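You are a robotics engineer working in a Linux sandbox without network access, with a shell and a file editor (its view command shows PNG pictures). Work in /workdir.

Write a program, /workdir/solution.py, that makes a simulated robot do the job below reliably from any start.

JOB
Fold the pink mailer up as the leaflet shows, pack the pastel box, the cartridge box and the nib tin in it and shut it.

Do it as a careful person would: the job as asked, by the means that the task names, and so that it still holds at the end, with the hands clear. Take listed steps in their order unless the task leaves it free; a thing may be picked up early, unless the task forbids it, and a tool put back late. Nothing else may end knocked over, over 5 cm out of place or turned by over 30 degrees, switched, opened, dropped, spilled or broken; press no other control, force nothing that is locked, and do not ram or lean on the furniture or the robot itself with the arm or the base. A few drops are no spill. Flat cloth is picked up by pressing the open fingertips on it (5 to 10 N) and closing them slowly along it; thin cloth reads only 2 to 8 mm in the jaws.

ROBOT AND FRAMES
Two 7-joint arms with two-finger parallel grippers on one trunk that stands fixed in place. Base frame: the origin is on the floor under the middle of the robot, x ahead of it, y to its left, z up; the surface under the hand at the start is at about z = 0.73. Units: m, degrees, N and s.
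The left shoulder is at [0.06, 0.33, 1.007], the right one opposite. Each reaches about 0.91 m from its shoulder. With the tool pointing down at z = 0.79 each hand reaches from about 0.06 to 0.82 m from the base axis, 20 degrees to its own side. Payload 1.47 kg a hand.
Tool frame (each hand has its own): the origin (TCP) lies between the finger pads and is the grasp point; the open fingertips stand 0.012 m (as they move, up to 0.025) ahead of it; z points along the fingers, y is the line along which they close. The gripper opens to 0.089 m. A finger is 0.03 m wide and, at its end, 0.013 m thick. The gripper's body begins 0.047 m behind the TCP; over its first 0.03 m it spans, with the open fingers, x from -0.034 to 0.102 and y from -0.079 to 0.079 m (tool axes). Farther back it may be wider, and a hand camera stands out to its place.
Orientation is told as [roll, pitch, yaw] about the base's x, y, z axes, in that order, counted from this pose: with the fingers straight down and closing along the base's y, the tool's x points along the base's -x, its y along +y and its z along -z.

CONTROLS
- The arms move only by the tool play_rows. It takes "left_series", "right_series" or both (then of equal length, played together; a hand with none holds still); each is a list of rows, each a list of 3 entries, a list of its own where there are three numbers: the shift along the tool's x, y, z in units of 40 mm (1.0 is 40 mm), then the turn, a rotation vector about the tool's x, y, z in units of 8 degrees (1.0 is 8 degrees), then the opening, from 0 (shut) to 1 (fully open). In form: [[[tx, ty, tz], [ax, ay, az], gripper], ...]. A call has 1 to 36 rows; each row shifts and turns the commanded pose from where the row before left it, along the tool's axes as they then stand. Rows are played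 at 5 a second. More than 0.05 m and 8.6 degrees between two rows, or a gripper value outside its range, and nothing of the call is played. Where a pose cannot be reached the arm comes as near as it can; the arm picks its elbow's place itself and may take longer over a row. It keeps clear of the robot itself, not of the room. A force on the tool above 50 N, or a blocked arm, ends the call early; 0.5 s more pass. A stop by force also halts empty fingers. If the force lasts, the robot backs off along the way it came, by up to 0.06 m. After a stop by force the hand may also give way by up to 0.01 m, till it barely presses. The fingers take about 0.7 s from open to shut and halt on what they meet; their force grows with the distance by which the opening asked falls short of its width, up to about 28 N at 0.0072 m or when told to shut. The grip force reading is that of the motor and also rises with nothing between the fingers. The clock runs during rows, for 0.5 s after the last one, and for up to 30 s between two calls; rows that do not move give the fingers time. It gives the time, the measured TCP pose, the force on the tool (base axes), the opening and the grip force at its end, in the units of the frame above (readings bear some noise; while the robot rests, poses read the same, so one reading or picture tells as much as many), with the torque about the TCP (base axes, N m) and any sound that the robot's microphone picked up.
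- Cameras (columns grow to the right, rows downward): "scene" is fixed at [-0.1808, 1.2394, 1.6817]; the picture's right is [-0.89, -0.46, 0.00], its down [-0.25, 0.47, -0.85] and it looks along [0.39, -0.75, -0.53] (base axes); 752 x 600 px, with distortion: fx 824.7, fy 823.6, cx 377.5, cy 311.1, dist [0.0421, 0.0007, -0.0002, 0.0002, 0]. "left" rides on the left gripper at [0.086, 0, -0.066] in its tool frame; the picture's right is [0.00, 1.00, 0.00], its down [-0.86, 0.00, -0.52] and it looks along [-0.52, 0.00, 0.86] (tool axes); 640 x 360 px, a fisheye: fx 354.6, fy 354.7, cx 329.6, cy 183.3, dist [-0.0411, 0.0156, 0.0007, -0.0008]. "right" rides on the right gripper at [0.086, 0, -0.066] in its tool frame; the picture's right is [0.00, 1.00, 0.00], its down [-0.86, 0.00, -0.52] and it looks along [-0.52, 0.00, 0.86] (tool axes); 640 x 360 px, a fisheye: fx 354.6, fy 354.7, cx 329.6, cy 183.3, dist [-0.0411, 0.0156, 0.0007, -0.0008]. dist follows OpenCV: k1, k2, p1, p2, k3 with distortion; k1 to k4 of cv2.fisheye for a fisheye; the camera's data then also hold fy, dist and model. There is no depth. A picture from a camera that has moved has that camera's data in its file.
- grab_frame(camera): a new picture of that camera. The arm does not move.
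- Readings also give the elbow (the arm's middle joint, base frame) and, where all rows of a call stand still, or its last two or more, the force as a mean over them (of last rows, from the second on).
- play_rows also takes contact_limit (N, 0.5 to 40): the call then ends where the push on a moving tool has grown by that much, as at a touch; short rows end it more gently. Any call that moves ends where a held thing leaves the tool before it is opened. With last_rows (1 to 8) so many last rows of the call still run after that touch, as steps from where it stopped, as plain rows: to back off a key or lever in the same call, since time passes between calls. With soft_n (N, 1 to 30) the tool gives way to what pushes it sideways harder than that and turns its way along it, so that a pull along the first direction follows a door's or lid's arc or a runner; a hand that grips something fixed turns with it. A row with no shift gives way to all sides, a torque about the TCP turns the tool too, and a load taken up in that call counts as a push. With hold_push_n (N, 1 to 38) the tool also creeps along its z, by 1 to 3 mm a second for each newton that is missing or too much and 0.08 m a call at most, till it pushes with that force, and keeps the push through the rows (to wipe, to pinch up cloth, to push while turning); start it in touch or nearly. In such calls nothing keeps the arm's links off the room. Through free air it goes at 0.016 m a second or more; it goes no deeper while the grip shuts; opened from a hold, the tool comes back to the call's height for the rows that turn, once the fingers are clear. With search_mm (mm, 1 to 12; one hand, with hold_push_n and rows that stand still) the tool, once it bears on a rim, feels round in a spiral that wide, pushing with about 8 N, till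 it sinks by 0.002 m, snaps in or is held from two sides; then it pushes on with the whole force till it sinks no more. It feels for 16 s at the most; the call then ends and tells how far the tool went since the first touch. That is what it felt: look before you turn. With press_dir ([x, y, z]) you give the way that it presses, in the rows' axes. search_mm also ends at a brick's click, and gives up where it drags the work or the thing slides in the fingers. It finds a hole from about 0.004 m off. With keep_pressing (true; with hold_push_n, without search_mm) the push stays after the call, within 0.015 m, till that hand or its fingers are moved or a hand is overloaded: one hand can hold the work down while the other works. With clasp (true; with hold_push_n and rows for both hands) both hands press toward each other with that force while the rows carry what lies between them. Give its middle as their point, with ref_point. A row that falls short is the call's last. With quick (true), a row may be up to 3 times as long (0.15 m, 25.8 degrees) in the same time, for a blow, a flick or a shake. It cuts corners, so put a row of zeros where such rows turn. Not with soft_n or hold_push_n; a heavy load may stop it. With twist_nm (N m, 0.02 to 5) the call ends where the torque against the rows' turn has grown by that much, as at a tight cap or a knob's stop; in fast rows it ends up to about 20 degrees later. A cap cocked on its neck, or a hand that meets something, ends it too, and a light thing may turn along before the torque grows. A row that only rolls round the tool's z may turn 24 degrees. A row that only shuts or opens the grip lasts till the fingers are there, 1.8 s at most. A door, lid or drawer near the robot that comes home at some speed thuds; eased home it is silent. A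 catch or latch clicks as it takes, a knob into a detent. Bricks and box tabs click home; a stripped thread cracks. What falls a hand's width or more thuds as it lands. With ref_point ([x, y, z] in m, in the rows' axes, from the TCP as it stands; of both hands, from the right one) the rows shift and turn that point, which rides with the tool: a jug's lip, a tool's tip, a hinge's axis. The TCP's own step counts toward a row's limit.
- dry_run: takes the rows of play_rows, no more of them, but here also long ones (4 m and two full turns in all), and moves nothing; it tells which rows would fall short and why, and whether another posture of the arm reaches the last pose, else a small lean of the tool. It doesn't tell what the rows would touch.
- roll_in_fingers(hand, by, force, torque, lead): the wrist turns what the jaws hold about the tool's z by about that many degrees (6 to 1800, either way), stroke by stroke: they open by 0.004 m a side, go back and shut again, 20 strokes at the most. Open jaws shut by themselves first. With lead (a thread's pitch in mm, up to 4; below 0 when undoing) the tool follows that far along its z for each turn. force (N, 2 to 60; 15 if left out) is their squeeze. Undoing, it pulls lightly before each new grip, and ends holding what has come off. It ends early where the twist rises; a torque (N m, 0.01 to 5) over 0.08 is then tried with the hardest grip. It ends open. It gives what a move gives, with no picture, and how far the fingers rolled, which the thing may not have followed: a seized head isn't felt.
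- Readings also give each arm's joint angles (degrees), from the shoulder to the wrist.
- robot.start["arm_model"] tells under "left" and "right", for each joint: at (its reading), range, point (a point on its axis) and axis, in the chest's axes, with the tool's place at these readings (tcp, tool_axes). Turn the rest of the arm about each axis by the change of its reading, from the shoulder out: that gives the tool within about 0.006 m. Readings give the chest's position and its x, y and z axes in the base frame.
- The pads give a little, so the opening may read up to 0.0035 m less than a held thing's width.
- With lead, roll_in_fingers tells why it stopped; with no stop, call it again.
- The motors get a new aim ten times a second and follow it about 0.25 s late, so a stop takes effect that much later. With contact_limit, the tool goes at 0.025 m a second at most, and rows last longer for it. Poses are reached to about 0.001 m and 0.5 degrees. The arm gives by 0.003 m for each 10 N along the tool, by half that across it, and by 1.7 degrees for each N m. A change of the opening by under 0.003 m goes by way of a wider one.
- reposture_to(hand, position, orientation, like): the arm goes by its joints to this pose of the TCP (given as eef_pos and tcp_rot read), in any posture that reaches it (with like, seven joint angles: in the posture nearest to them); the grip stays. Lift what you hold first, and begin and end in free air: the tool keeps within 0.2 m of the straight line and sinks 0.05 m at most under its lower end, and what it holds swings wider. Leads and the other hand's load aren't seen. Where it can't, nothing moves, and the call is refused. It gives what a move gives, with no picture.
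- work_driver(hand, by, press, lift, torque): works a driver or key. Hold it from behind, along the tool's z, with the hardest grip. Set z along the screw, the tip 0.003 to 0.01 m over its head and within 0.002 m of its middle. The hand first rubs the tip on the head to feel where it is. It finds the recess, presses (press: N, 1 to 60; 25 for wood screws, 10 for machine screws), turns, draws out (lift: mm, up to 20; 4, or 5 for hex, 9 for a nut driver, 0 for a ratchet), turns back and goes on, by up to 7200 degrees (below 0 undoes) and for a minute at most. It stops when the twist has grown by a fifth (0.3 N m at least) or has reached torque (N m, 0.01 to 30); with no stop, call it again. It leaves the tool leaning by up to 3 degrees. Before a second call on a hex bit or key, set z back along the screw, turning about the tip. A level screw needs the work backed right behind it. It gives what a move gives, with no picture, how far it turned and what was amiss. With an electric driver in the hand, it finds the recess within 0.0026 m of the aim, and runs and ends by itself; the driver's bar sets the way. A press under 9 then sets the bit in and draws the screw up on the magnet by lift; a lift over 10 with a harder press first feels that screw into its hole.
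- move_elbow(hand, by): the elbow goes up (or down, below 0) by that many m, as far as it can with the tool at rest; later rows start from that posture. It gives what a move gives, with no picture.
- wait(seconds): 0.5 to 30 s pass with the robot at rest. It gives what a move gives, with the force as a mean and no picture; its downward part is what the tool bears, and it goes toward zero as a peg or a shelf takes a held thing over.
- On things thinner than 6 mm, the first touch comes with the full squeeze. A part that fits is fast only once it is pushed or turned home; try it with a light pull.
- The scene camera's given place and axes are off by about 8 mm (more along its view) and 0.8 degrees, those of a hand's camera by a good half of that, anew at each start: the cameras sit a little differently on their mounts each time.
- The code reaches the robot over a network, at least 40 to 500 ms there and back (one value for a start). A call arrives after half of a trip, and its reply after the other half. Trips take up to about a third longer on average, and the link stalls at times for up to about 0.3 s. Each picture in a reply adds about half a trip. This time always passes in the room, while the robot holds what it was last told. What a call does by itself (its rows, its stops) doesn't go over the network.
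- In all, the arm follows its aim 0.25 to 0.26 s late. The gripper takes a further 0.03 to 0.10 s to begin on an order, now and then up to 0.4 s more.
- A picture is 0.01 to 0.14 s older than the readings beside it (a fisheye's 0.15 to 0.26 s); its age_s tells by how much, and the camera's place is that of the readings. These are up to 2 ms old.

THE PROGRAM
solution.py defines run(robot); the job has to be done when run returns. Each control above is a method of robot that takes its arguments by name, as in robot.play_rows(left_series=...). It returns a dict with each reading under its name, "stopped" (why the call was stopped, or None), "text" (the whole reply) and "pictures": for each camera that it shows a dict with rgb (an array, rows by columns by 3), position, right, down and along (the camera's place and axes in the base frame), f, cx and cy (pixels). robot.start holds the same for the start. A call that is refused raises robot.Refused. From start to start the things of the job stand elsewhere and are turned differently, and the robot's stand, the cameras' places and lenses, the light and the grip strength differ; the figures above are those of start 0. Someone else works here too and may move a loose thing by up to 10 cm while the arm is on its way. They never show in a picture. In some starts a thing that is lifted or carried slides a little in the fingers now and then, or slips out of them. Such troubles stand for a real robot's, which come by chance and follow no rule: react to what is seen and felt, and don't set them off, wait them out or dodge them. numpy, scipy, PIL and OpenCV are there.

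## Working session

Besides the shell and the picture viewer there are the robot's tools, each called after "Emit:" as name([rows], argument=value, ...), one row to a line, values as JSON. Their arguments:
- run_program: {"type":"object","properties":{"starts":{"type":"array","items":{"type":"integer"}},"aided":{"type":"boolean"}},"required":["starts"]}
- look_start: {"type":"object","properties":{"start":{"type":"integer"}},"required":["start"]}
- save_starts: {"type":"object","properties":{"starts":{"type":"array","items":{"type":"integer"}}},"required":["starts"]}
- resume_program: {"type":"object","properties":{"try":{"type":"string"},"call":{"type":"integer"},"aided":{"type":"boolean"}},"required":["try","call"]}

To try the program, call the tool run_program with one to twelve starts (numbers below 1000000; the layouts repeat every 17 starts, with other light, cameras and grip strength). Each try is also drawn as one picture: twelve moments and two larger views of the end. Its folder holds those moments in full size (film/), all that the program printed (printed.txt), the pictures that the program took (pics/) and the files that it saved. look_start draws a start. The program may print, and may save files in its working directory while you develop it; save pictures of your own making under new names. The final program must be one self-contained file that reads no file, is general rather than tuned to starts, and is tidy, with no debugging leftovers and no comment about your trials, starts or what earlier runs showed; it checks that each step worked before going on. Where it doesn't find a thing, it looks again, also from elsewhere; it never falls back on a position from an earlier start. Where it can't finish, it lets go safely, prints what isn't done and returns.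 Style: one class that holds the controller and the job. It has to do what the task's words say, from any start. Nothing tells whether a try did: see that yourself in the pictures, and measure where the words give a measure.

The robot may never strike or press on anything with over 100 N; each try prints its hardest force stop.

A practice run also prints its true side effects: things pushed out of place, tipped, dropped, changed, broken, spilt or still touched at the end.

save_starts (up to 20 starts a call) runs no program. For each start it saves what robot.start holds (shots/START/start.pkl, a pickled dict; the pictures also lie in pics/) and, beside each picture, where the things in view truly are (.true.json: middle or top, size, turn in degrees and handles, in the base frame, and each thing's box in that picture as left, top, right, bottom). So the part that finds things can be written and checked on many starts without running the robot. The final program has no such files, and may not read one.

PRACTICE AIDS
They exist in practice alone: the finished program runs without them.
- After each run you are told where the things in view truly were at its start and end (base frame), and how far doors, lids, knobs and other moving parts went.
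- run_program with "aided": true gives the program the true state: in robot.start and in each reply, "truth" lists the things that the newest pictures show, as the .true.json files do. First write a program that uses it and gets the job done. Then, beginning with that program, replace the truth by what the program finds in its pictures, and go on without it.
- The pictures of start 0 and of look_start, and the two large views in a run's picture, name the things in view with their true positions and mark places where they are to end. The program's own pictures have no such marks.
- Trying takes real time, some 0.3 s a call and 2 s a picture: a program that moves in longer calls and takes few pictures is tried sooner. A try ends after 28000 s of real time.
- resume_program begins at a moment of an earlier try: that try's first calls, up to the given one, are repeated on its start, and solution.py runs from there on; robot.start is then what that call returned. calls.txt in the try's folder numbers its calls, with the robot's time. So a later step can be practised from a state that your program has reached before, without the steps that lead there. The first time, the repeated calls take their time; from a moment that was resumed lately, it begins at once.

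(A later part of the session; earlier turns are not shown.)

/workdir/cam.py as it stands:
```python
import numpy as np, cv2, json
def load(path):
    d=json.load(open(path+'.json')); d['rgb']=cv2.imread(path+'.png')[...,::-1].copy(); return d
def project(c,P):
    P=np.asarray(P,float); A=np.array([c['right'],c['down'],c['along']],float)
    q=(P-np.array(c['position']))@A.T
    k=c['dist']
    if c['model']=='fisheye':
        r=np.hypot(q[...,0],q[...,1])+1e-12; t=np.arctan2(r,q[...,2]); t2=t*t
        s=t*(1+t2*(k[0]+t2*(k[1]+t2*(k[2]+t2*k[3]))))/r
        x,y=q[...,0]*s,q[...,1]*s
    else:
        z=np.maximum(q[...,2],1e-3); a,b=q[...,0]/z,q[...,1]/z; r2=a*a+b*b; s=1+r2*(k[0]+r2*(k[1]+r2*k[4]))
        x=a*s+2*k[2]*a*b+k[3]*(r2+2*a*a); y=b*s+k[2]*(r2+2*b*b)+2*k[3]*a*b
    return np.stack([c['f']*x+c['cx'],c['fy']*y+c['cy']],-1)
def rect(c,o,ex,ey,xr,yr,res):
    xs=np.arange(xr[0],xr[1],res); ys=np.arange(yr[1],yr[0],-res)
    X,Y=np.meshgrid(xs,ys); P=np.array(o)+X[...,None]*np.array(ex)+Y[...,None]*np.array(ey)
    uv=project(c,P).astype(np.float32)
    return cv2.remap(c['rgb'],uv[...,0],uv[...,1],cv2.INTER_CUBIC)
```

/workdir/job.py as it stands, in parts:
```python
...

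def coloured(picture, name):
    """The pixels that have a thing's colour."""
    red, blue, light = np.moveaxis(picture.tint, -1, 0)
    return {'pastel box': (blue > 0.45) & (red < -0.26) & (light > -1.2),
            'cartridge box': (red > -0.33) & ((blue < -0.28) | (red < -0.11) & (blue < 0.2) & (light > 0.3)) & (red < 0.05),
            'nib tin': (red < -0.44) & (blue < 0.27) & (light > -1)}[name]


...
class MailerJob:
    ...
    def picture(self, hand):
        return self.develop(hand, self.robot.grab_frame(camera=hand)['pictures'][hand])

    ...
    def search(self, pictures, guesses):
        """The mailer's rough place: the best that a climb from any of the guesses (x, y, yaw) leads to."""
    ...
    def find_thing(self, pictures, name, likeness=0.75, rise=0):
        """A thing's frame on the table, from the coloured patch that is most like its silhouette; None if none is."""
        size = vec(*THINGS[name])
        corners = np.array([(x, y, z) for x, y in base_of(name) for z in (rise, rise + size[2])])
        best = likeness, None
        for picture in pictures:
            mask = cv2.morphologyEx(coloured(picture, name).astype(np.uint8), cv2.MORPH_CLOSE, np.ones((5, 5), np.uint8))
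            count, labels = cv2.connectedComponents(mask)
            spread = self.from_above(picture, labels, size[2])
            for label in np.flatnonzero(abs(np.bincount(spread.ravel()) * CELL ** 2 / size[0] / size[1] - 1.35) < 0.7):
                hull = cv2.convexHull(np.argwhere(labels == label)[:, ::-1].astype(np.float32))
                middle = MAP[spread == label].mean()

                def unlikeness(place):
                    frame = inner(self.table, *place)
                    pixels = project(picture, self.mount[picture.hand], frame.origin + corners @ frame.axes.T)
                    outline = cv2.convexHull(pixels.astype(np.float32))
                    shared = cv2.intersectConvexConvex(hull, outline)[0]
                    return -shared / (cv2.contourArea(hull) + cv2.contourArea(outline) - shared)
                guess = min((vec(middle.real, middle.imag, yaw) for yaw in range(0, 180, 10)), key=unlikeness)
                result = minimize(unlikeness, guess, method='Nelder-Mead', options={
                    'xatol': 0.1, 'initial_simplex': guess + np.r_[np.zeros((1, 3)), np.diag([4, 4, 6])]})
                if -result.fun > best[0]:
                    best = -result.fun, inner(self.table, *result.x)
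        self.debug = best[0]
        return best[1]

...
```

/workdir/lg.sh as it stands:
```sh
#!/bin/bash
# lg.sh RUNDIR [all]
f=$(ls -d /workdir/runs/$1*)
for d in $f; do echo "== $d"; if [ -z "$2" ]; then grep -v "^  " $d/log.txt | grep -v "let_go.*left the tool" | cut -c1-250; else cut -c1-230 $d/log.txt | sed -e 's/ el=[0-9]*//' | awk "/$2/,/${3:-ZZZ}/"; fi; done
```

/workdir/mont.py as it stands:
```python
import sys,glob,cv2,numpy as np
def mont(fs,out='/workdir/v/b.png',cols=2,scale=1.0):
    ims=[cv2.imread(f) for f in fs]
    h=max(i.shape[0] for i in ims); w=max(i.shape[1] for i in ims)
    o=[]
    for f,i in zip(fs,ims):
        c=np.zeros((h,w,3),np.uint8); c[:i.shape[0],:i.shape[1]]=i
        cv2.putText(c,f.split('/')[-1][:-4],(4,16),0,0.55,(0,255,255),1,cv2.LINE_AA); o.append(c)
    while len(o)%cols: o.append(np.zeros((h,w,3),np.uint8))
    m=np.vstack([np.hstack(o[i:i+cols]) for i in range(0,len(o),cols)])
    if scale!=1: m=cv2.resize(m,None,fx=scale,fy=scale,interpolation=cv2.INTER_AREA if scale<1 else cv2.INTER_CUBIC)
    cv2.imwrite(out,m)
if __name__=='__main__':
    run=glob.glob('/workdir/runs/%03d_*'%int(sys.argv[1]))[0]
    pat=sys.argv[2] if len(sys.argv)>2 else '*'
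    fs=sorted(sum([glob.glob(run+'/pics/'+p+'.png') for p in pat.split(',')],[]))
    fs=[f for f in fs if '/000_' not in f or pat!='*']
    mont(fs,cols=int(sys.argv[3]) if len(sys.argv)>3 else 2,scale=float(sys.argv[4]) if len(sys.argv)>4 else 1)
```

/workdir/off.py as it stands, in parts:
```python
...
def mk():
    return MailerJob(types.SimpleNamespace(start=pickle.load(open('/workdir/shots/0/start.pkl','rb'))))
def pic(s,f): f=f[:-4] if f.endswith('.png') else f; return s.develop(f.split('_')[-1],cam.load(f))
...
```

View /workdir/v/b.png

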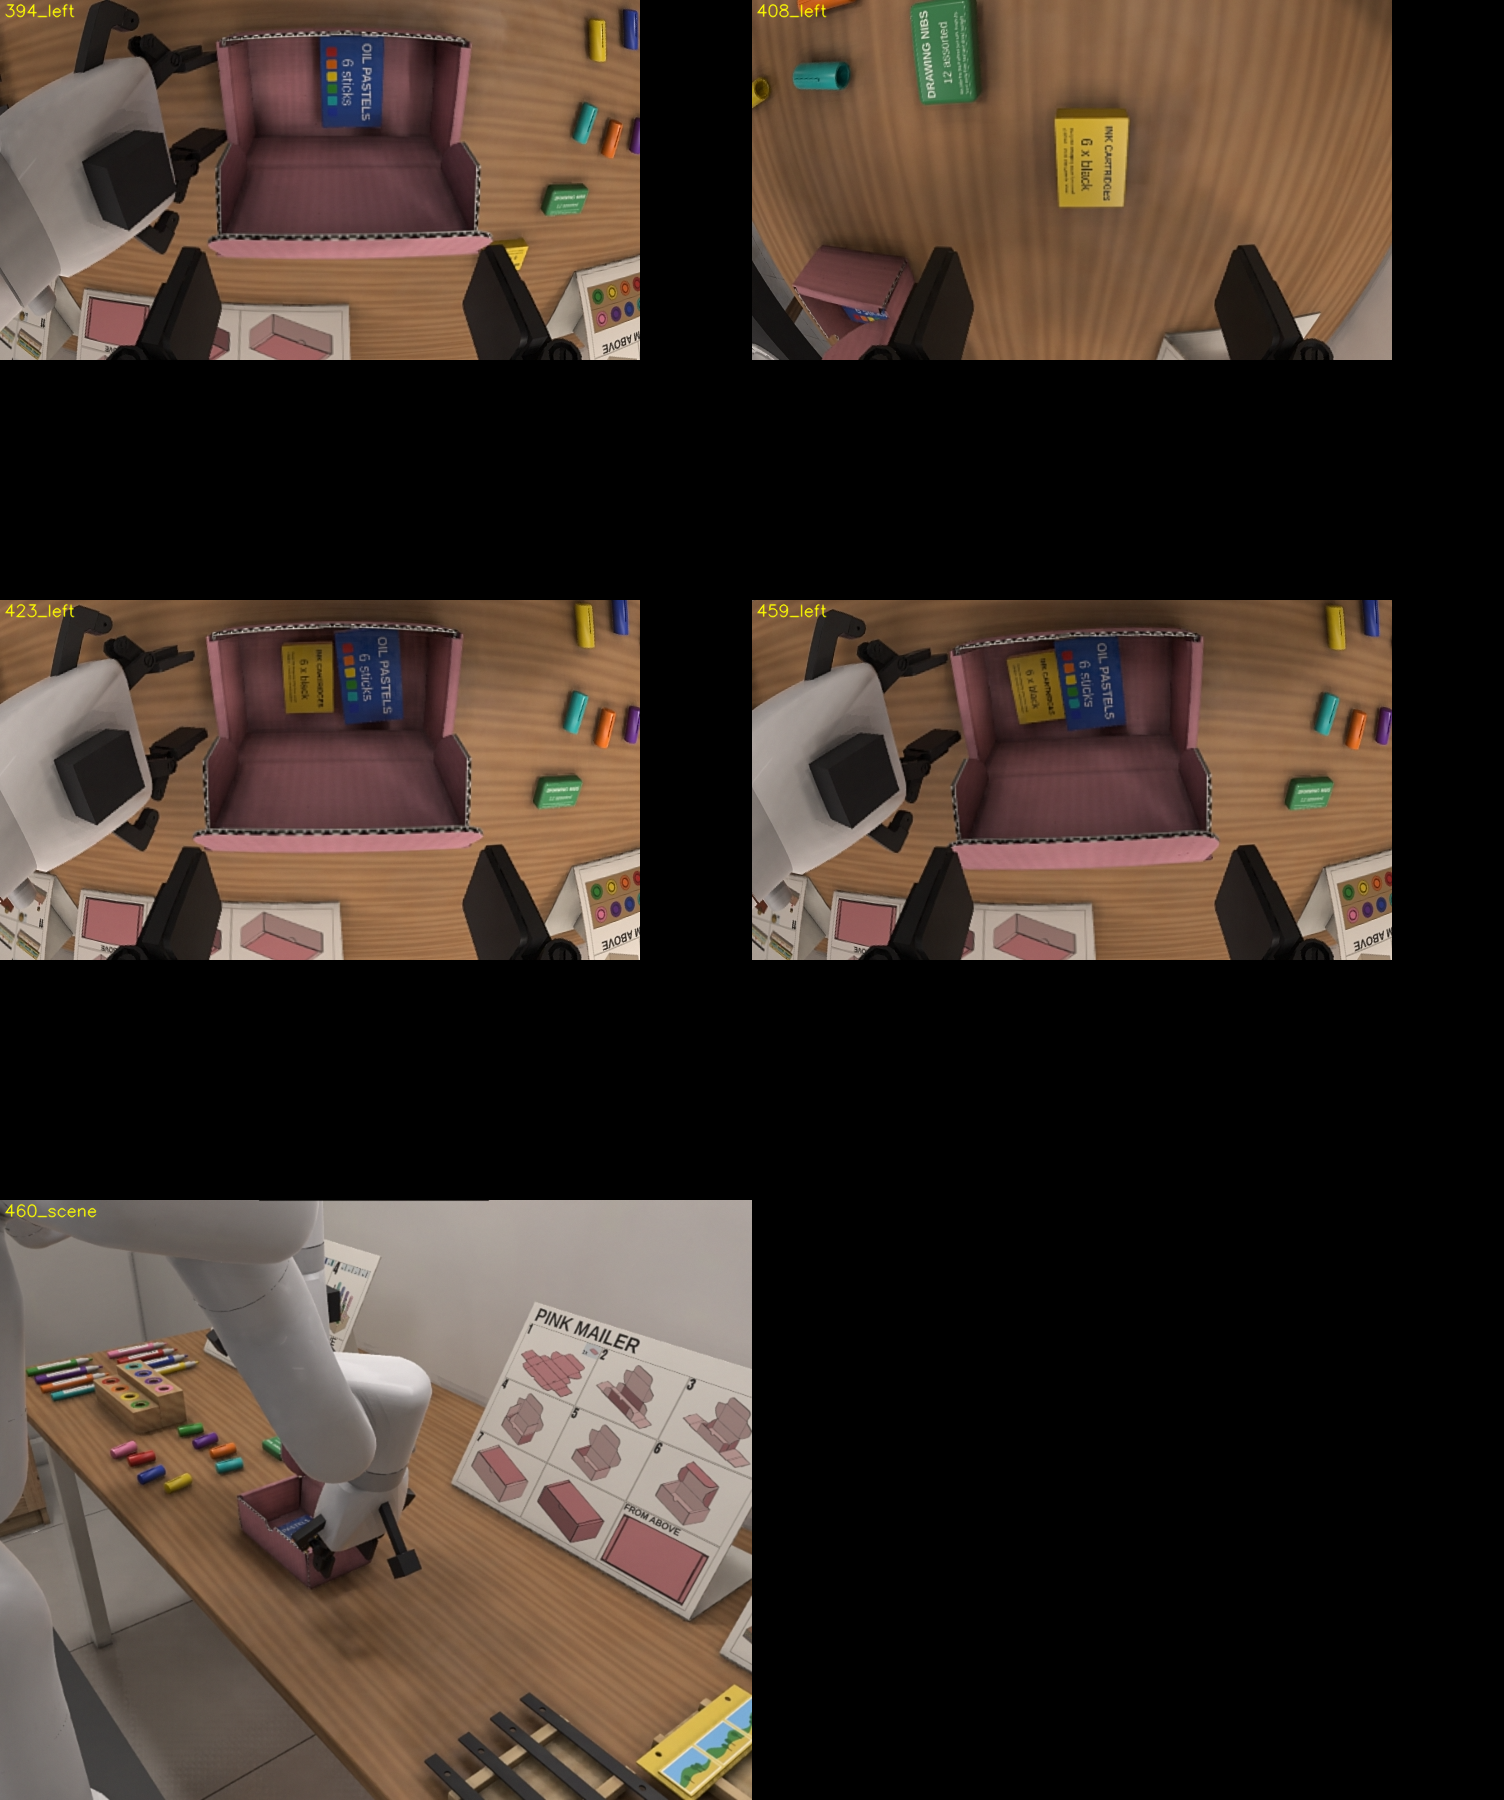

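```bash
cd /workdir; cat > t6.py <<'E'
import re,sys,glob,numpy as np
for d in sorted(glob.glob('runs/%s_*'%sys.argv[1])):
    L=open(d+'/log.txt').read().split('\n'); box=None; print(d)
    for l in L:
        if l.startswith('SEE') :
            m=re.search(r'\[([^\]]*)\] err \[([^\]]*)\]',l)
            if m:
                b=np.array(m[1].split(),float); e=np.array(m[2].split(),float); yaw=np.radians(b[2]-e[2]); A=np.array([[np.cos(yaw),-np.sin(yaw)],[np.sin(yaw),np.cos(yaw)]])
                box=(b[:2]-A@e[:2],A,b[2]-e[2]); seen=b
        if re.search(r'shove:\d+<pack',l) and 'tip=' in l and '<shove' not in l:
            t=re.search(r'tip=\[([^\]]*)\]',l)[1]; z=float(t.split()[2])
            if z<27: print('    finger',t,re.search(r'err=\[[^\]]*\] F=\[[^\]]*\]',l)[0])
        if l.startswith('THING') and 'packed_at' in l:
            m=re.search(r'(pastel|cartridge|nib).*?(\[[^\]]*\]|None) ([\d.]+) \(\[([^\]]*)\], ([-\d.]+), (\d+)',l)
            if not m: print(l); continue
            c=1000*np.array(m[4].split(','),float); p=(c[:2]-box[0])@box[1]; y=(float(m[5])-box[2]-90+90)%180-90
            s=''
            if m[2]!='None':
                v=np.array(m[2][1:-1].split(),float); yy=np.radians(seen[2]); q=(v[:2]-seen[:2])@np.array([[np.cos(yy),-np.sin(yy)],[np.sin(yy),np.cos(yy)]]); s='seen %.1f %.1f yaw %.1f'%(*q,(v[2]-seen[2])%180-90)
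            print('  %-9s true %.1f %.1f yaw %.1f z %.0f tilt %s | %s like %s'%(m[1],*p,y,c[2],m[6],s,m[3]))
        if l.startswith('PEEK') and ' end ' in l: print('  ',l)
E
python3 t6.py 129; python3 -c "
from mont import mont
import glob
f=sorted(glob.glob('runs/129_start59/pics/*_left.png'))[-2:]+sorted(glob.glob('runs/129_start41/pics/*_left.png'))[-3:-1]+sorted(glob.glob('runs/129_start46/pics/*_left.png'))[-2:-1]+sorted(glob.glob('runs/129_start48/pics/*_left.png'))[-2:-1]
mont(f,cols=2)"
```

```text
runs/129_start41
  pastel    true -15.5 0.0 yaw -0.1 z 742 tilt 0 | seen -14.9 2.5 yaw 0.1 like 0.93
    finger -10.6  -5.1  15.3 err=[-1.   0.1 -0.4] F=[-0.7 -0.8  0.3]
  pastel    true -48.5 0.1 yaw 0.9 z 742 tilt 0 | seen -48.8 2.1 yaw 4.1 like 0.89
  cartridge true 23.2 -2.3 yaw -0.8 z 741 tilt 0 | seen 23.5 -0.1 yaw 0.2 like 0.94
    finger 17.7 -5.1 14.6 err=[0.5 0.3 1.3] F=[-0.5  0.7  0.7]
  cartridge true 50.2 -1.7 yaw 1.2 z 741 tilt 0 | seen 51.0 0.4 yaw 0.1 like 0.87
  nib       true 5.2 -6.0 yaw 0.3 z 741 tilt 0 | seen 5.2 -1.7 yaw 0.5 like 0.87
   PEEK 428 end [494.9 -23.  -88.9] tilt 0 fw=91 bw=91 l=76 t=101 rwt=83 riw=96 rwi=94 lfe=89 low=90 lwt=79 lwi=94
runs/129_start44
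  pastel    true -14.2 -4.2 yaw -0.2 z 742 tilt 0 | seen -14.4 -1.8 yaw 0.5 like 0.93
    finger -9.2 -5.4 15.1 err=[0.1 1.1 0.5] F=[ 1.6 -0.4  1.3]
  pastel    true -46.2 -3.4 yaw 2.8 z 742 tilt 0 | seen -47.1 -3.2 yaw 5.4 like 0.94
  cartridge true 22.8 -3.3 yaw -0.2 z 741 tilt 0 | seen 22.7 -1.6 yaw -0.5 like 0.95
    finger 15.5 -0.7 22.7 err=[-1.6  4.4  8. ] F=[-5.8 -1.5 11.7]
  cartridge true 35.9 -1.0 yaw 0.8 z 741 tilt 0 | seen 37.1 0.9 yaw 0.1 like 0.94
    finger 17.1 -2.6 22.3 err=[0.  2.6 7.6] F=[-6.7 -0.7 12.7]
  cartridge true 42.1 1.6 yaw 0.8 z 741 tilt 0 | seen 43.0 3.6 yaw -0.3 like 0.94
    finger 19.9 -3.8 21.5 err=[2.9 1.4 6.8] F=[-2.  -0.7  7.2]
  cartridge true 49.2 3.2 yaw 1.8 z 741 tilt 0 | seen 49.8 5.5 yaw 0.3 like 0.88
  nib       true 6.4 -6.5 yaw 0.8 z 741 tilt 0 | seen 6.0 -2.7 yaw 2.1 like 0.89
   PEEK 417 end [ 486.1 -131.9  -85.9] tilt 0 fw=89 bw=91 l=91 t=88 rwt=81 rwi=94 lfe=89 low=90 lwt=77 liw=102 lwi=94
runs/129_start45
  pastel    true -13.0 -2.2 yaw 0.1 z 742 tilt 0 | seen -13.6 0.6 yaw 0.1 like 0.94
    finger -9.8 -4.5 15.4 err=[-0.2  0.7 -0.3] F=[ 0.2 -0.2  0. ]
  pastel    true -47.0 -0.8 yaw 4.1 z 742 tilt 0 | seen -48.3 1.7 yaw 5.8 like 0.90
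  cartridge true 23.3 -3.7 yaw -0.2 z 741 tilt 0 | seen 22.7 -1.4 yaw -0.6 like 0.95
    finger 17.6 -4.8 14.3 err=[ 1.1  0.6 -0.5] F=[ 0.3 -0.1  0.8]
  cartridge true 49.4 -4.3 yaw -2.2 z 741 tilt 0 | seen 49.9 -1.7 yaw -4.0 like 0.89
  nib       true 3.2 -5.0 yaw -0.9 z 741 tilt 0 | seen 4.2 -1.2 yaw -0.8 like 0.85
   PEEK 427 end [465. -83. -90.] tilt 0 fw=89 bw=91 l=91 t=88 rwt=79 rwi=94 lfe=89 low=90 lwt=80 liw=99 lwi=94
runs/129_start46
  pastel    true -13.7 0.5 yaw -0.1 z 742 tilt 0 | seen -14.6 4.6 yaw 0.7 like 0.90
    finger -10.   -6.6  16.3 err=[-0.8 -0.1  0.2] F=[ 0.1  0.  -0.3]
  pastel    true -47.8 0.4 yaw -2.1 z 742 tilt 0 | seen -48.3 3.6 yaw -0.2 like 0.88
  cartridge true 22.8 -2.4 yaw 0.2 z 741 tilt 0 | seen 22.7 1.5 yaw -0.8 like 0.93
    finger 16.  -2.7 22.8 err=[-2.3  3.2  8.4] F=[-6.3 -0.3 12.1]
  cartridge true 36.7 -0.1 yaw 0.2 z 741 tilt 0 | seen 36.1 3.3 yaw -1.9 like 0.91
    finger 16.7 -4.8 15.5 err=[-0.2  0.6  0.8] F=[-1.3  0.6  1.1]
  cartridge true 48.7 1.1 yaw 1.2 z 741 tilt 0 | seen 48.6 3.7 yaw -3.2 like 0.80
  nib       true 1.1 -5.9 yaw 0.2 z 741 tilt 0 | seen 1.3 -2.2 yaw 1.0 like 0.87
   PEEK 420 end [ 485.9 -126.5  -89.6] tilt 0 fw=91 bw=91 l=76 t=101 rwt=80 riw=99 rwi=94 lfe=89 low=90 lwt=78 lwi=94
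runs/129_start47
  pastel    true -14.2 -2.3 yaw -0.2 z 742 tilt 0 | seen -13.5 -1.5 yaw 0.5 like 0.95
    finger -10.2  -6.8  15.7 err=[-0.7 -1.5 -0. ] F=[ 0.5 -0.9  0.5]
  pastel    true -48.2 -1.8 yaw 4.8 z 742 tilt 0 | seen -48.4 -1.2 yaw 6.9 like 0.94
  cartridge true 22.2 -4.7 yaw 0.2 z 741 tilt 0 | seen 22.1 -2.8 yaw 1.0 like 0.94
    finger 15.6 -2.8 24.2 err=[-2.   3.  10.3] F=[-9.9 -2.1 21. ]
  cartridge true 36.1 -1.2 yaw 4.2 z 741 tilt 0 | seen 36.4 1.0 yaw 3.3 like 0.93
    finger 19.3 -3.8 23.8 err=[2.1 1.5 9.1] F=[-2.6 -1.1 13.8]
  cartridge true 39.0 -0.1 yaw 7.2 z 741 tilt 0 | seen 40.4 1.6 yaw 4.6 like 0.91
    finger 17.4 -5.2 23.7 err=[0.5 0.4 7.8] F=[-4.4 -1.2 14.7]
  cartridge true 42.0 0.0 yaw 6.2 z 741 tilt 0 | seen 43.3 1.9 yaw 3.6 like 0.90
    finger 18.7 -3.7 23.7 err=[ 0.8 -0.1  9. ] F=[-6.  -2.7 16.6]
  cartridge true 42.0 0.0 yaw 6.2 z 741 tilt 0 | seen 43.4 2.4 yaw 3.9 like 0.91
runs/129_start48
  pastel    true -13.9 2.7 yaw -0.1 z 742 tilt 0 | seen -14.4 5.4 yaw 0.6 like 0.91
    finger -11.2  -7.5  16.7 err=[-0.8 -1.2  0.9] F=[-0.1  0.4 -0.5]
  pastel    true -48.0 4.1 yaw -3.1 z 742 tilt 0 | seen -48.6 5.6 yaw 0.5 like 0.90
  cartridge true 20.3 -2.8 yaw -0.2 z 741 tilt 0 | seen 21.0 0.5 yaw -1.0 like 0.94
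    finger 17.4 -6.2 16.  err=[ 0.3 -0.9  1.3] F=[-0.4 -0.6  0.2]
  cartridge true 48.3 -2.4 yaw 0.8 z 741 tilt 0 | seen 49.7 1.1 yaw -2.2 like 0.83
  nib       true 1.2 -5.1 yaw -0.3 z 741 tilt 0 | seen 2.1 0.2 yaw 0.0 like 0.86
   PEEK 413 end [493.8 -81.  -90.4] tilt 0 fw=91 bw=91 l=76 t=101 rwt=82 rwi=95 lfe=89 low=90 lwt=80 liw=99 lwi=95
runs/129_start49
  pastel    true -408.0 137.8 yaw -87.3 z 739 tilt 0 | seen -402.9 147.8 yaw 50.3 like 0.61
  pastel    true -14.8 1.4 yaw -0.3 z 742 tilt 0 | seen -14.4 4.6 yaw -0.1 like 0.92
    finger -9.7 -4.5 16.7 err=[-0.6  1.1 -0.8] F=[ 0.3  0.3 -0.4]
  pastel    true -46.9 6.4 yaw -9.3 z 742 tilt 0 | seen -48.4 9.3 yaw -8.4 like 0.88
  cartridge true 21.0 -2.4 yaw -0.8 z 741 tilt 0 | seen 22.7 -0.9 yaw -0.2 like 0.95
    finger 13.1 -2.9 23.9 err=[0. 0. 0.] F=[ 0.2 -0.3  2.4]
    finger 14.5 -2.9 22.7 err=[-2.5  3.8  9.2] F=[-7.3 -2.5 18.7]
  cartridge true 34.0 -1.2 yaw -0.8 z 741 tilt 0 | seen 34.9 0.8 yaw -1.8 like 0.93
    finger 16.1 -4.6 15.1 err=[-0.8  0.6 -1.3] F=[-0.1 -0.5  0.1]
  cartridge true 48.0 -0.9 yaw -0.8 z 741 tilt 0 | seen 49.1 1.5 yaw -1.1 like 0.87
  nib       true 5.4 -5.8 yaw -0.1 z 741 tilt 0 | seen 5.8 -2.7 yaw 0.0 like 0.89
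   PEEK 454 end [493.  -21.5 -91.9] tilt 0 fw=89 bw=91 l=91 t=88 rwt=79 rwi=94 lfe=89 low=90 lwt=78 liw=101 lwi=89
runs/129_start59
  pastel    true -14.5 -0.6 yaw 0.1 z 742 tilt 0 | seen -14.8 1.1 yaw 0.4 like 0.90
    finger -10.   -5.1  15.2 err=[-0.5  1.2  0.7] F=[0.7 0.1 0.1]
  pastel    true -48.6 -1.4 yaw 4.1 z 742 tilt 0 | seen -48.8 -0.0 yaw 5.9 like 0.89
  cartridge true 21.7 -5.7 yaw -0.1 z 741 tilt 0 | seen 21.6 -2.6 yaw -1.5 like 0.92
    finger 17.6 -5.2 14.4 err=[0.8 1.2 0.6] F=[ 0.2  0.2 -0.2]
  cartridge true 48.8 -5.7 yaw -5.1 z 741 tilt 0 |  like 0.60
```

View /workdir/v/b.png

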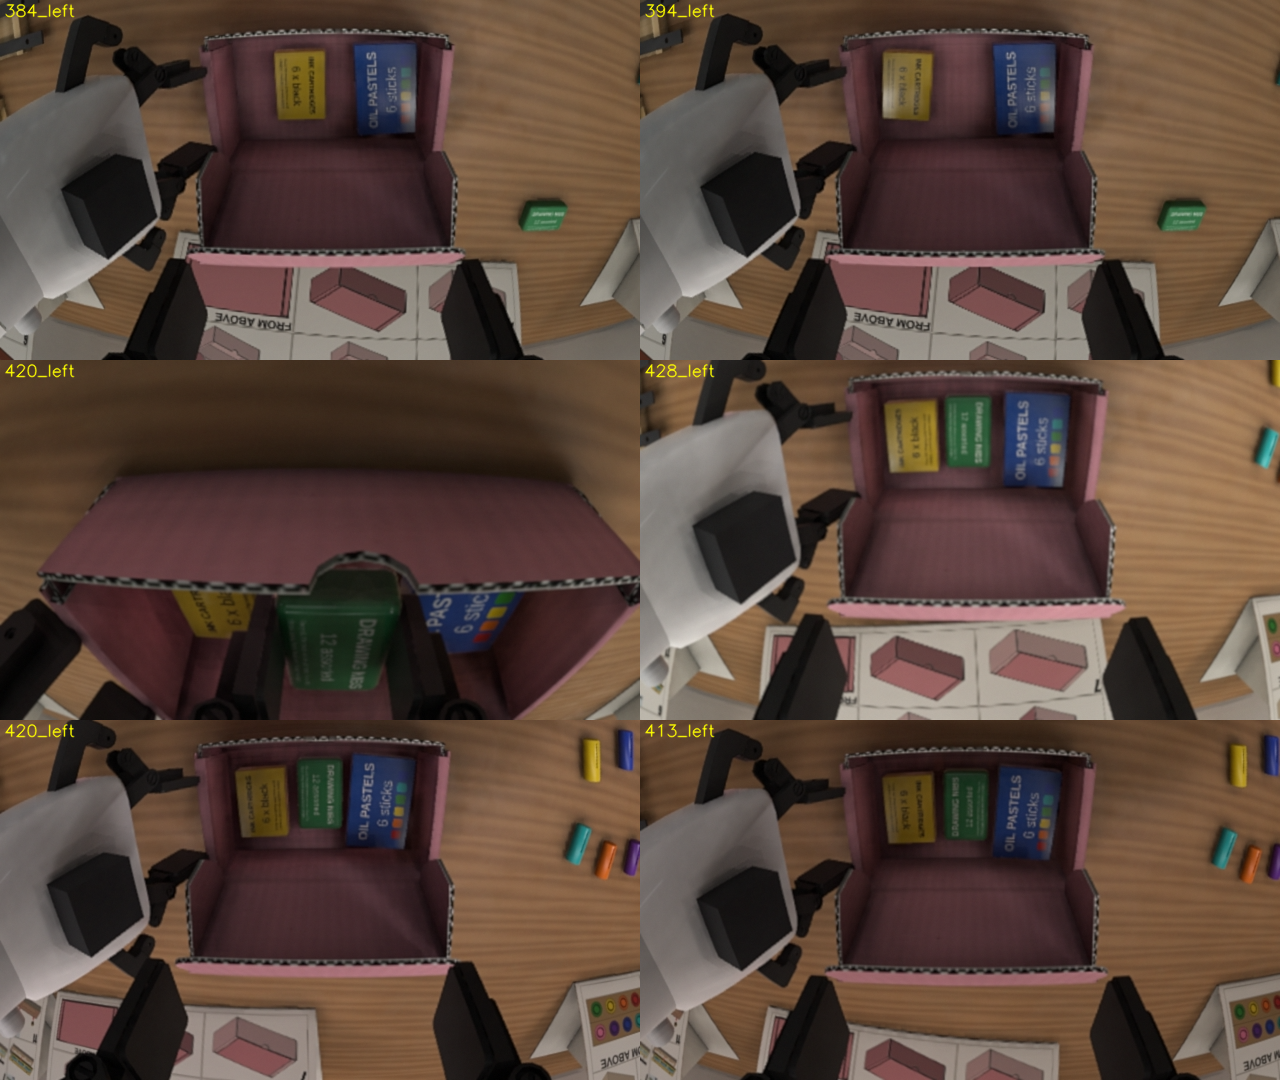

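```bash
cd /workdir; ./lg.sh 129_start47 'THING 310' 'THING 330' | grep " r t=\|^!" | cut -c1-200; for s in 44 49 46 48 45; do ./lg.sh 129_start$s 'after fold_lid_flaps' 'ZZZ' | grep " r t=\|^!" | tail -n +5 | cut -c1-170; done; cat off.py | head -40; cat sim.py | head -60
```

```text
!  312 left pick:716<pack_thing:1322 stopped in row 4 (left hand): the force on the tool changed by as much as was asked; the commanded pose now lies on the row's line, as far along as the tool got
  313 r t=774 pick:716<pack_thing:1322 tip=[97.6  1.4 53.3] err=[ 0.3  3.5 12.6] F=[ 1.1 -2.4 21.1] gap=50.4 q=[5, 11, 8, 135, 35, 34, 74] oF=[-0.1 -0.9  2.5]
!  317 left fly:388<pick:709 left hand out of reach, approached as far as the arm can: row 6 (row 6: the arm is stretched; short by 0.022 m and 5.0 degrees)
!  320 left pick:716<pack_thing:1322 stopped in row 3 (left hand): the force on the tool changed by as much as was asked; the commanded pose now lies on the row's line, as far along as the tool got
  321 r t=788 pick:716<pack_thing:1322 tip=[98.3  1.3 51.5] err=[-0.4  3.2  7.4] F=[0.6 2.6 4. ] gap=68.6 q=[6, 12, 8, 136, 36, 32, 74] oF=[ 0.2  0.3 -0.5]
!  323 left fly:388<pick:709 left hand out of reach, approached as far as the arm can: row 7 (row 7: the arm is stretched; short by 0.017 m and 4.0 degrees)
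!  326 left pick:716<pack_thing:1322 stopped in row 4 (left hand): the force on the tool changed by as much as was asked; the commanded pose now lies on the row's line, as far along as the tool got
  327 r t=798 pick:716<pack_thing:1322 tip=[97.9 -2.7 39.7] err=[ 0.2 -0.6 -1.4] F=[-0.6 -0.1 -0.5] gap=54.0 q=[6, 13, 8, 136, 36, 31, 74] oF=[ 0.7 -0.4  0. ]
!  329 left fly:388<pick:709 left hand out of reach, approached as far as the arm can: row 7 (row 7: the arm is stretched; short by 0.019 m and 4.0 degrees)
!  372 left fly:388<shut_lid:1202 left hand out of reach, approached as far as the arm can: row 7 (row 7: the arm is stretched; short by 0.002 m and 8.0 degrees)
!  411 right let_go:979<shut:1351 stopped in row 6 (right hand): the held thing left the tool; the commanded pose is now the measured one
  411 r t=905 let_go:979<shut:1351 tip=[98.9 -0.9 58.6] err=[0. 0. 0.] F=[ 0.2 -0.4  0.7] gap=56.1 q=[-1, 10, 6, 135, 32, 38, 66] oF=[ 1.1 -1.   0.8]
  412 r t=907 let_go:979<shut:1351 tip=[130.8  -3.6 143.4] err=[-1.9 -1.3 -2.8] F=[-0.4 -1.1  0.5] gap=56.1 q=[-3, 0, 2, 131, 26, 53, 70] oF=[ 0.2 -0.   0. ]
  413 r t=910 fly:388<shut:1352 tip=[138.  -71.2 194.5] err=[-2.  -1.1 -2.7] F=[ 0.2 -0.4  0.3] gap=88.8 q=[-1, -18, 9, 140, 3, 58, 128] oF=[0.1 0.2 0.1]
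!  302 left fly:388<stow:766 stopped in row 7 (left hand): the held thing left the tool; the commanded pose is now the measured one
  303 r t=734 fly:388<stow:766 tip=[95.6  2.8 54.2] err=[-1.7  4.6 13. ] F=[ 1.1 -4.1 26. ] gap=58.5 q=[10, 13, 11, 133, 35, 30, 82] oF=[-0.3 -1.3 -0.7]
!  363 left shove:796<pack_aside:1336 stopped in row 11 (left hand): the force on the tool passed its limit at 50 N (the readings are from after the stop); the commanded 
  364 r t=846 shove:796<pack_aside:1336 tip=[97.7  1.7 53.4] err=[-1.1  6.6 12.1] F=[ 0.7  1.7 22.2] gap=58.6 q=[10, 13, 11, 134, 36, 28, 81] oF=[-0.1 -1.   2.9]
!  448 right let_go:979<shut:1351 stopped in row 6 (right hand): the held thing left the tool; the commanded pose is now the measured one
  448 r t=957 let_go:979<shut:1351 tip=[100.7   0.1  60.5] err=[0. 0. 0.] F=[ 0.5 -0.9  0.6] gap=56.1 q=[10, 12, 11, 134, 35, 30, 82] oF=[ 2.1 -1.1  0.1]
  449 r t=960 let_go:979<shut:1351 tip=[130.3  -3.2 143.8] err=[-2.9 -2.4 -1.9] F=[ 0.4 -1.   1.5] gap=56.1 q=[7, 0, 8, 133, 29, 44, 85] oF=[ 0.2 -0.6 -0.4]
  450 r t=962 fly:388<shut:1352 tip=[139.3 -70.2 197.9] err=[-0.8 -0.1  0.7] F=[-0.2 -0.6  0.3] gap=88.8 q=[12, -12, 13, 134, 3, 58, 150] oF=[0.2 0.1 0. ]
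!  377 left fly:388<shut_lid:1202 left hand out of reach, approached as far as the arm can: row 7 (row 7: the arm is stretched; short by 0.002 m and 8.0 degrees)
!  409 left shut_lid:1213<shut:1350 stopped in row 3 (left hand): the held thing left the tool; the commanded pose is now the measured one
  410 r t=890 shut_lid:1213<shut:1350 tip=[99.9 -1.1 51.1] err=[1.3 4.7 9.8] F=[ 4.  -2.9 21.3] gap=54.7 q=[-1, 10, 7, 137, 35, 35, 68] oF=[-0.   0.3  0.6]
!  414 right let_go:979<shut:1351 stopped in row 6 (right hand): the held thing left the tool; the commanded pose is now the measured one
  414 r t=894 let_go:979<shut:1351 tip=[100.   -1.2  53.9] err=[0. 0. 0.] F=[ 0.1 -0.8 -1.2] gap=56.3 q=[0, 9, 6, 137, 34, 36, 69] oF=[-0.4  0.9  1.5]
  415 r t=897 let_go:979<shut:1351 tip=[135.3  -2.5 146.3] err=[ 0.3 -0.9  1.3] F=[ 0.4 -1.  -0.1] gap=56.3 q=[-4, -3, 3, 134, 27, 51, 73] oF=[ 0.5 -0.3 -0.3]
  416 r t=899 fly:388<shut:1352 tip=[140.  -68.  196.3] err=[ 0.   2.  -0.9] F=[ 0.1 -0.3  0.1] gap=88.7 q=[-2, -20, 12, 141, 5, 58, 132] oF=[-0.2  0.1  0.3]
  291 r t=789 hold:423<pin_side:1185 tip=[97.4  0.9 53.3] err=[-0.7  3.7 14.2] F=[ 0.6 -3.2 23.5] gap=59.2 q=[5, 11, 7, 135, 36, 33, 73] oF=[ 0.5 -0.7  0.6]
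!  402 left shut_lid:1213<shut:1350 stopped in row 4 (left hand): the held thing left the tool; the commanded pose is now the measured one
  403 r t=1000 shut_lid:1213<shut:1350 tip=[100.3  -0.3  51.6] err=[ 0.5  6.5 12.5] F=[ 1.9 -0.7 22.9] gap=59.2 q=[5, 12, 7, 135, 36, 32, 72] oF=[-0.3 -0.5  2.9]
!  407 right let_go:979<shut:1351 stopped in row 7 (right hand): the held thing left the tool; the commanded pose is now the measured one
  407 r t=1005 let_go:979<shut:1351 tip=[99.8 -0.6 53.6] err=[0. 0. 0.] F=[ 1.3 -1.1  7.2] gap=56.1 q=[5, 11, 7, 135, 36, 33, 74] oF=[ 0.1 -0.1  0.9]
  408 r t=1008 let_go:979<shut:1351 tip=[134.   -5.1 144.5] err=[-1.5 -2.9  0.1] F=[-0.   0.1  0. ] gap=56.1 q=[2, -2, 3, 134, 28, 48, 78] oF=[-0.   0.7  0.1]
  409 r t=1010 fly:388<shut:1352 tip=[139.1 -72.1 196.6] err=[-1.  -2.1 -0.6] F=[-0.1 -0.2  0.4] gap=88.8 q=[5, -16, 11, 138, 4, 58, 140] oF=[ 0.1  0.1 -0.1]
!  421 right let_go:979<shut:1351 stopped in row 6 (right hand): the held thing left the tool; the commanded pose is now the measured one
  421 r t=902 let_go:979<shut:1351 tip=[99.8  1.1 60.5] err=[0. 0. 0.] F=[1.  0.4 1.4] gap=55.1 q=[6, 6, 7, 141, 38, 32, 72] oF=[-0.1 -0.4  1.6]
  422 r t=904 let_go:979<shut:1351 tip=[131.6  -3.5 142.1] err=[-2.2 -1.4 -2.9] F=[-0.7  0.6  0.6] gap=55.1 q=[3, -6, 4, 139, 29, 48, 77] oF=[-0.1 -0.3 -0.7]
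  423 r t=906 fly:388<shut:1352 tip=[139.8 -70.6 193.4] err=[-0.2 -0.6 -3.8] F=[-0.2 -0.5  0.2] gap=88.7 q=[2, -22, 14, 143, 6, 58, 138] oF=[ 0.4  0.1 -0.1]
import glob,json,pickle,time,types
from job import *
import cam
np.set_printoptions(precision=1,suppress=True,linewidth=200)
def mk():
    return MailerJob(types.SimpleNamespace(start=pickle.load(open('/workdir/shots/0/start.pkl','rb'))))
def pic(s,f): f=f[:-4] if f.endswith('.png') else f; return s.develop(f.split('_')[-1],cam.load(f))
def pl(b): return np.r_[b.origin[:2],azimuth(b.axes[:,0])]
def draw(s,p,f,box=None,folds=None):
    im=cv2.imread(f).copy(); fr=panel_frames(box or s.box,s.folds if folds is None else folds); K=2
    im=cv2.resize(im,None,fx=K,fy=K,interpolation=cv2.INTER_CUBIC)
    px=mark_pixels(p,s.mount[p.hand],fr)[0]
    for q in px: cv2.circle(im,tuple(np.int32((q+.5)*K*4-2)),3,(255,255,0),-1,16,2)
    m,n,o=match_edges(p,s.mount[p.hand],fr,8)
    for q,k,nn in zip(o,m,n): cv2.circle(im,tuple(np.int32((q+.5)*K*4-2)),6,(0,255,0) if abs((q-px[k])@nn)<2 else (0,0,255),-1,16,2)
    return im
"""offline clearance check of the hand against the mailer"""
import sys
from job import *
np.set_printoptions(precision=1,suppress=True,linewidth=200)
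def gripper(gap):
    a=ahead(gap); g=gap/2; B=[]
    for s in (1,-1):
        def yb(n,x0,x1,y0,y1,z0,z1): B.append((n,vec(x0,min(s*y0,s*y1),z0),vec(x1,max(s*y0,s*y1),z1)))
        yb('knuckle',-15,15,g+3,g+22,a-55,a-40)
        yb('knuckle',-12,12,g+10,g+33,a-68,a-54)
    B.append(('palm',vec(-22,-50,-60),vec(22,50,-47)))
    B.append(('palm',vec(-30,-50,-80),vec(30,50,-60)))
    B.append(('body',vec(-37,-46,-150),vec(37,46,-80)))
    B.append(('wrist',vec(-48,-48,-300),vec(48,48,-150)))
    B.append(('block',vec(-55,-20,-116),vec(-30,20,-79)))
    B.append(('cam',vec(72,-13,-84),vec(102,13,-52)))
    B.append(('stalk',vec(40,-4,-125),vec(75,4,-85)))
    return B
PTS=[]
for n,(name,(_,ring)) in enumerate(PANELS.items()):
    r=np.array(ring,np.float32); xs=np.arange(r[:,0].min(),r[:,0].max()+.1,4); ys=np.arange(r[:,1].min(),r[:,1].max()+.1,4)
    P=[(x,y,0) for x in xs for y in ys if cv2.pointPolygonTest(r,(float(x),float(y)),False)>=0]
    P+=[(z.real,z.imag,0) for z in along_outline(np.array(ring),3)]
    PTS.append((name,np.array(P)))
def cloud(box,folds):
    F=panel_frames(box,folds); return [(name,F.origin[n]+P@F.axes[n].T) for n,(name,P) in enumerate(PTS)]
def gaps(pose,cl,z0=730):
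    out={}
    for part,lo,hi in gripper(max(0,pose.gap)):
        C=pose.p+np.array(list(product(*zip(lo,hi))))@pose.R.T
        out[part,'table']=min(out.get((part,'table'),99),C[:,2].min()-z0)
        for name,P in cl:
            q=abs((P-pose.p)@pose.R-(lo+hi)/2)-(hi-lo)/2
            d=(np.linalg.norm(np.maximum(q,0),axis=1)+np.minimum(q.max(1),0)).min()-1.3
            out[part,name]=min(out.get((part,name),99),d)
    return out
class Dry(MailerJob):
    def __init__(s,folds,x=480,y=-25):
        s.reply={'left_joint angles':[0]*6+[100],'right_joint angles':[0]*6+[100],'text':'','stopped':None}
        s.table=Frame(vec(0,0,730),np.eye(3)); s.box=inner(s.table,x,y,-90); s.folds=dict(folds); s.busy=set(); s.clicks=0; s.lid_lean=90-folds.get('back wall',90)
        s.aim={h:stance(s.half(h),(250,0,230),0) for h in HANDS}; s.rec=[]
    def measured(s,h): return s.aim[h]
    def force(s,h): return vec(0,0,28 if h in s.busy else 2.5)
    def press(s,*a,**k): return True
    def dwell(s,t): pass
    def hold(s,h,p,height,push=0): s.busy.add(h); s.fly(h,shifted(p,-100*p.R[:,2]),height); s.move(h,p)
    def peek(s,*a): pass
    def locate(s,*a,**k): pass
    def home(s,h,p): s.aim[h]=p._replace(gap=s.aim[h].gap)
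    def meet_edge(s,hand,pose,outward,newtons,height,on_table=True):
        s.fly(hand,shifted(pose,8*outward+20*UP),height); s.move(hand,pose); return 0,0
    def send(s,h,path,**k):
        f=sys._getframe(1)
        while f.f_code.co_name in('move','fly','hold'): f=f.f_back
        s.rec+=[('%s:%d'%(f.f_code.co_name,f.f_lineno),h,p) for p in path]; s.aim[h]=path[-1]
    def report(s,ignore=(),limit=5):
        cl=cloud(s.box,s.folds); best={}
        for c,h,p in s.rec:
            for (part,name),d in gaps(p,cl).items():
                if d<limit and not any(i in name for i in ignore) and d<best.get((c,part,name),(99,))[0]: best[c,part,name]=(d,(tip(p)-s.box.origin)@s.box.axes)
```

```bash
cd /workdir; cat cam.py | head -30; cat > t7.py <<'E'
from off import *
import sys
def looks(run):
    L=pickle.load(open(run+'/looks.pkl','rb')); 
    return L
run='runs/129_start59'
L=looks(run); l=L[-1]; print(l['n'],l['by'],l['hand'])
s=mk(); s.wood=l['wood']; s.mount=l['mount']
p=pic(s,run+'/pics/394_left')
for x in range(236,300,3): print(x,p.tint[95,x].round(2).tolist(),p.kind[95,x],coloured(p,'cartridge box')[95,x])
E
python3 t7.py
```

```text
import numpy as np, cv2, json
def load(path):
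    d=json.load(open(path+'.json')); d['rgb']=cv2.imread(path+'.png')[...,::-1].copy(); return d
def project(c,P):
    P=np.asarray(P,float); A=np.array([c['right'],c['down'],c['along']],float)
    q=(P-np.array(c['position']))@A.T
    k=c['dist']
    if c['model']=='fisheye':
        r=np.hypot(q[...,0],q[...,1])+1e-12; t=np.arctan2(r,q[...,2]); t2=t*t
        s=t*(1+t2*(k[0]+t2*(k[1]+t2*(k[2]+t2*k[3]))))/r
        x,y=q[...,0]*s,q[...,1]*s
    else:
        z=np.maximum(q[...,2],1e-3); a,b=q[...,0]/z,q[...,1]/z; r2=a*a+b*b; s=1+r2*(k[0]+r2*(k[1]+r2*k[4]))
        x=a*s+2*k[2]*a*b+k[3]*(r2+2*a*a); y=b*s+k[2]*(r2+2*b*b)+2*k[3]*a*b
    return np.stack([c['f']*x+c['cx'],c['fy']*y+c['cy']],-1)
def rect(c,o,ex,ey,xr,yr,res):
    xs=np.arange(xr[0],xr[1],res); ys=np.arange(yr[1],yr[0],-res)
    X,Y=np.meshgrid(xs,ys); P=np.array(o)+X[...,None]*np.array(ex)+Y[...,None]*np.array(ey)
    uv=project(c,P).astype(np.float32)
    return cv2.remap(c['rgb'],uv[...,0],uv[...,1],cv2.INTER_CUBIC)
345 packed_at:779<pack_aside:1337 left
236 [0.25, 0.4099999964237213, -1.2000000476837158] 0 False
239 [0.23999999463558197, 0.3700000047683716, -1.4299999475479126] 0 False
242 [-0.11999999731779099, 0.15000000596046448, -0.23000000417232513] 0 False
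245 [-0.20999999344348907, 0.20999999344348907, 0.5799999833106995] 0 False
248 [-0.20999999344348907, 0.20999999344348907, 0.5] 0 False
251 [-0.1899999976158142, 0.18000000715255737, 0.49000000953674316] 0 True
254 [-0.17000000178813934, 0.10999999940395355, 0.4300000071525574] 0 True
257 [-0.15000000596046448, 0.05999999865889549, 0.3100000023841858] 0 True
260 [-0.1599999964237213, 0.10000000149011612, 0.029999999329447746] 0 False
263 [-0.14000000059604645, -0.05000000074505806, 0.019999999552965164] 0 False
266 [-0.10999999940395355, -0.17000000178813934, 0.1599999964237213] -1 False
269 [-0.10000000149011612, -0.17000000178813934, 0.1899999976158142] -1 False
272 [-0.10999999940395355, -0.10999999940395355, 0.20999999344348907] 0 False
275 [-0.14000000059604645, 0.019999999552965164, -0.019999999552965164] 0 False
278 [-0.12999999523162842, -0.03999999910593033, -0.07000000029802322] 0 False
281 [-0.07999999821186066, -0.3199999928474426, 0.10000000149011612] 0 True
284 [-0.05999999865889549, -0.6499999761581421, 0.03999999910593033] 0 True
287 [-0.05999999865889549, -0.800000011920929, 0.009999999776482582] 0 True
290 [0.019999999552965164, -0.3400000035762787, -0.3700000047683716] 0 True
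293 [0.11999999731779099, 0.3199999928474426, -0.6899999976158142] 1 False
296 [0.14000000059604645, 0.3799999952316284, -0.6399999856948853] 1 False
299 [0.12999999523162842, 0.3799999952316284, -0.5299999713897705] 1 False
```

```bash
cd /workdir; cp job.py job_v6.py; python3 - <<'E'
s=open('job.py').read()
def rep(a,b,n=1):
    global s
    assert s.count(a)==n,(a,s.count(a)); s=s.replace(a,b)
rep('''def coloured(picture, name):
    """The pixels that have a thing's colour."""
    red, blue, light = np.moveaxis(picture.tint, -1, 0)
    return {'pastel box': (blue > 0.45) & (red < -0.26) & (light > -1.2),
            'cartridge box': (red > -0.33) & ((blue < -0.28) | (red < -0.11) & (blue < 0.2) & (light > 0.3)) & (red < 0.05),
            'nib tin': (red < -0.44) & (blue < 0.27) & (light > -1)}[name]
''','''def coloured(picture, name, glare):
    """The pixels that have a thing's colour; with glare, also the whitish ones that adjoin them."""
    red, blue, light = np.moveaxis(picture.tint, -1, 0)
    mask = {'pastel box': (blue > 0.45) & (red < -0.26) & (light > -1.2),
            'cartridge box': (red > -0.33) & ((blue < -0.28) | (red < -0.11) & (blue < 0.2) & (light > 0.3)) & (red < 0.05),
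            'nib tin': (red < -0.44) & (blue < 0.27) & (light > -1)}[name]
    if glare:
        mask = ndimage.binary_dilation(mask, iterations=30, mask=(red < -0.09) & (light > -0.4))
    return cv2.morphologyEx(mask.astype(np.uint8), cv2.MORPH_CLOSE, np.ones((5, 5), np.uint8))
''')
rep('''        for picture in pictures:
            mask = cv2.morphologyEx(coloured(picture, name).astype(np.uint8), cv2.MORPH_CLOSE, np.ones((5, 5), np.uint8))
            count, labels = cv2.connectedComponents(mask)
''','''        for picture, glare in product(pictures, (False, True)):
            labels = cv2.connectedComponents(coloured(picture, name, glare))[1]
''')
open('job.py','w').write(s)
E
cat > t7.py <<'E'
from off import *
import sys,importlib,job_v6
from multiprocessing import Pool
def one(run):
    out=[]
    L=pickle.load(open(run+'/looks.pkl','rb'))
    F=sorted(f for f in glob.glob(run+'/pics/*.png') if 'scene' not in f and '/000_' not in f)
    calls=[l.split() for l in open(run+'/calls.txt')]
    s=mk(); o=job_v6.MailerJob(s.robot)
    byn={}
    for l in open(run+'/log.txt'):
        if l.startswith('THING'):
            w=l.split(); byn.setdefault(int(w[1]),[]).append((w[2]+' '+w[3],w[4]))
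    for l in L:
        if l['n'] not in byn or 'circle' in l['by']: continue
        best=None
        for f in F:
            if not f.endswith(l['hand']+'.png'): continue
            k=int(f.split('/')[-1][:3])
            if k>=l['n'] and k<=l['n']+70:
                j=json.load(open(f[:-4]+'.json'))
                best=best or []; best.append(f)
        # file numbers count pictures too: match by order
        out.append((l,byn[l['n']]))
    return out
if __name__=='__main__':
    run='runs/129_start59'
    print(sorted(glob.glob(run+'/pics/*.png'))[:12]); L=pickle.load(open(run+'/looks.pkl','rb')); print([(l['n'],l['hand']) for l in L[:12]],len(L),len(glob.glob(run+'/pics/*.png'))); print(open(run+'/calls.txt').read()[:600])
E
python3 t7.py
```

```text
['runs/129_start59/pics/000_left.png', 'runs/129_start59/pics/000_right.png', 'runs/129_start59/pics/000_scene.png', 'runs/129_start59/pics/004_left.png', 'runs/129_start59/pics/005_right.png', 'runs/129_start59/pics/009_left.png', 'runs/129_start59/pics/010_right.png', 'runs/129_start59/pics/014_left.png', 'runs/129_start59/pics/015_right.png', 'runs/129_start59/pics/019_left.png', 'runs/129_start59/pics/027_left.png', 'runs/129_start59/pics/034_left.png']
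[(3, 'left'), (4, 'right'), (7, 'left'), (8, 'right'), (11, 'left'), (12, 'right'), (15, 'left'), (27, 'left'), (29, 'left'), (40, 'left'), (42, 'left'), (53, 'left')] 56 65
1 3.4 s play_rows
2 6.4 s play_rows
3 6.6 s grab_frame
4 7.0 s grab_frame
5 11.7 s play_rows
6 16.3 s play_rows
7 16.5 s grab_frame
8 16.9 s grab_frame
9 20.0 s play_rows
10 22.9 s play_rows
11 23.2 s grab_frame
12 23.6 s grab_frame
13 32.0 s play_rows
14 35.3 s play_rows
15 35.5 s grab_frame
16 37.2 s play_rows
17 38.8 s play_rows
18 40.5 s play_rows
19 41.8 s play_rows
20 44.5 s play_rows
21 44.8 s grab_frame
22 46.0 s play_rows
23 47.1 s play_rows
24 49.0 s play_rows
25 51.1 s play_rows
26 53.4 s play_rows
27 53.6 s grab_frame
28 57.0 s play_rows
29 57.3 s grab_frame
30 58.9 s play_rows
31 
```

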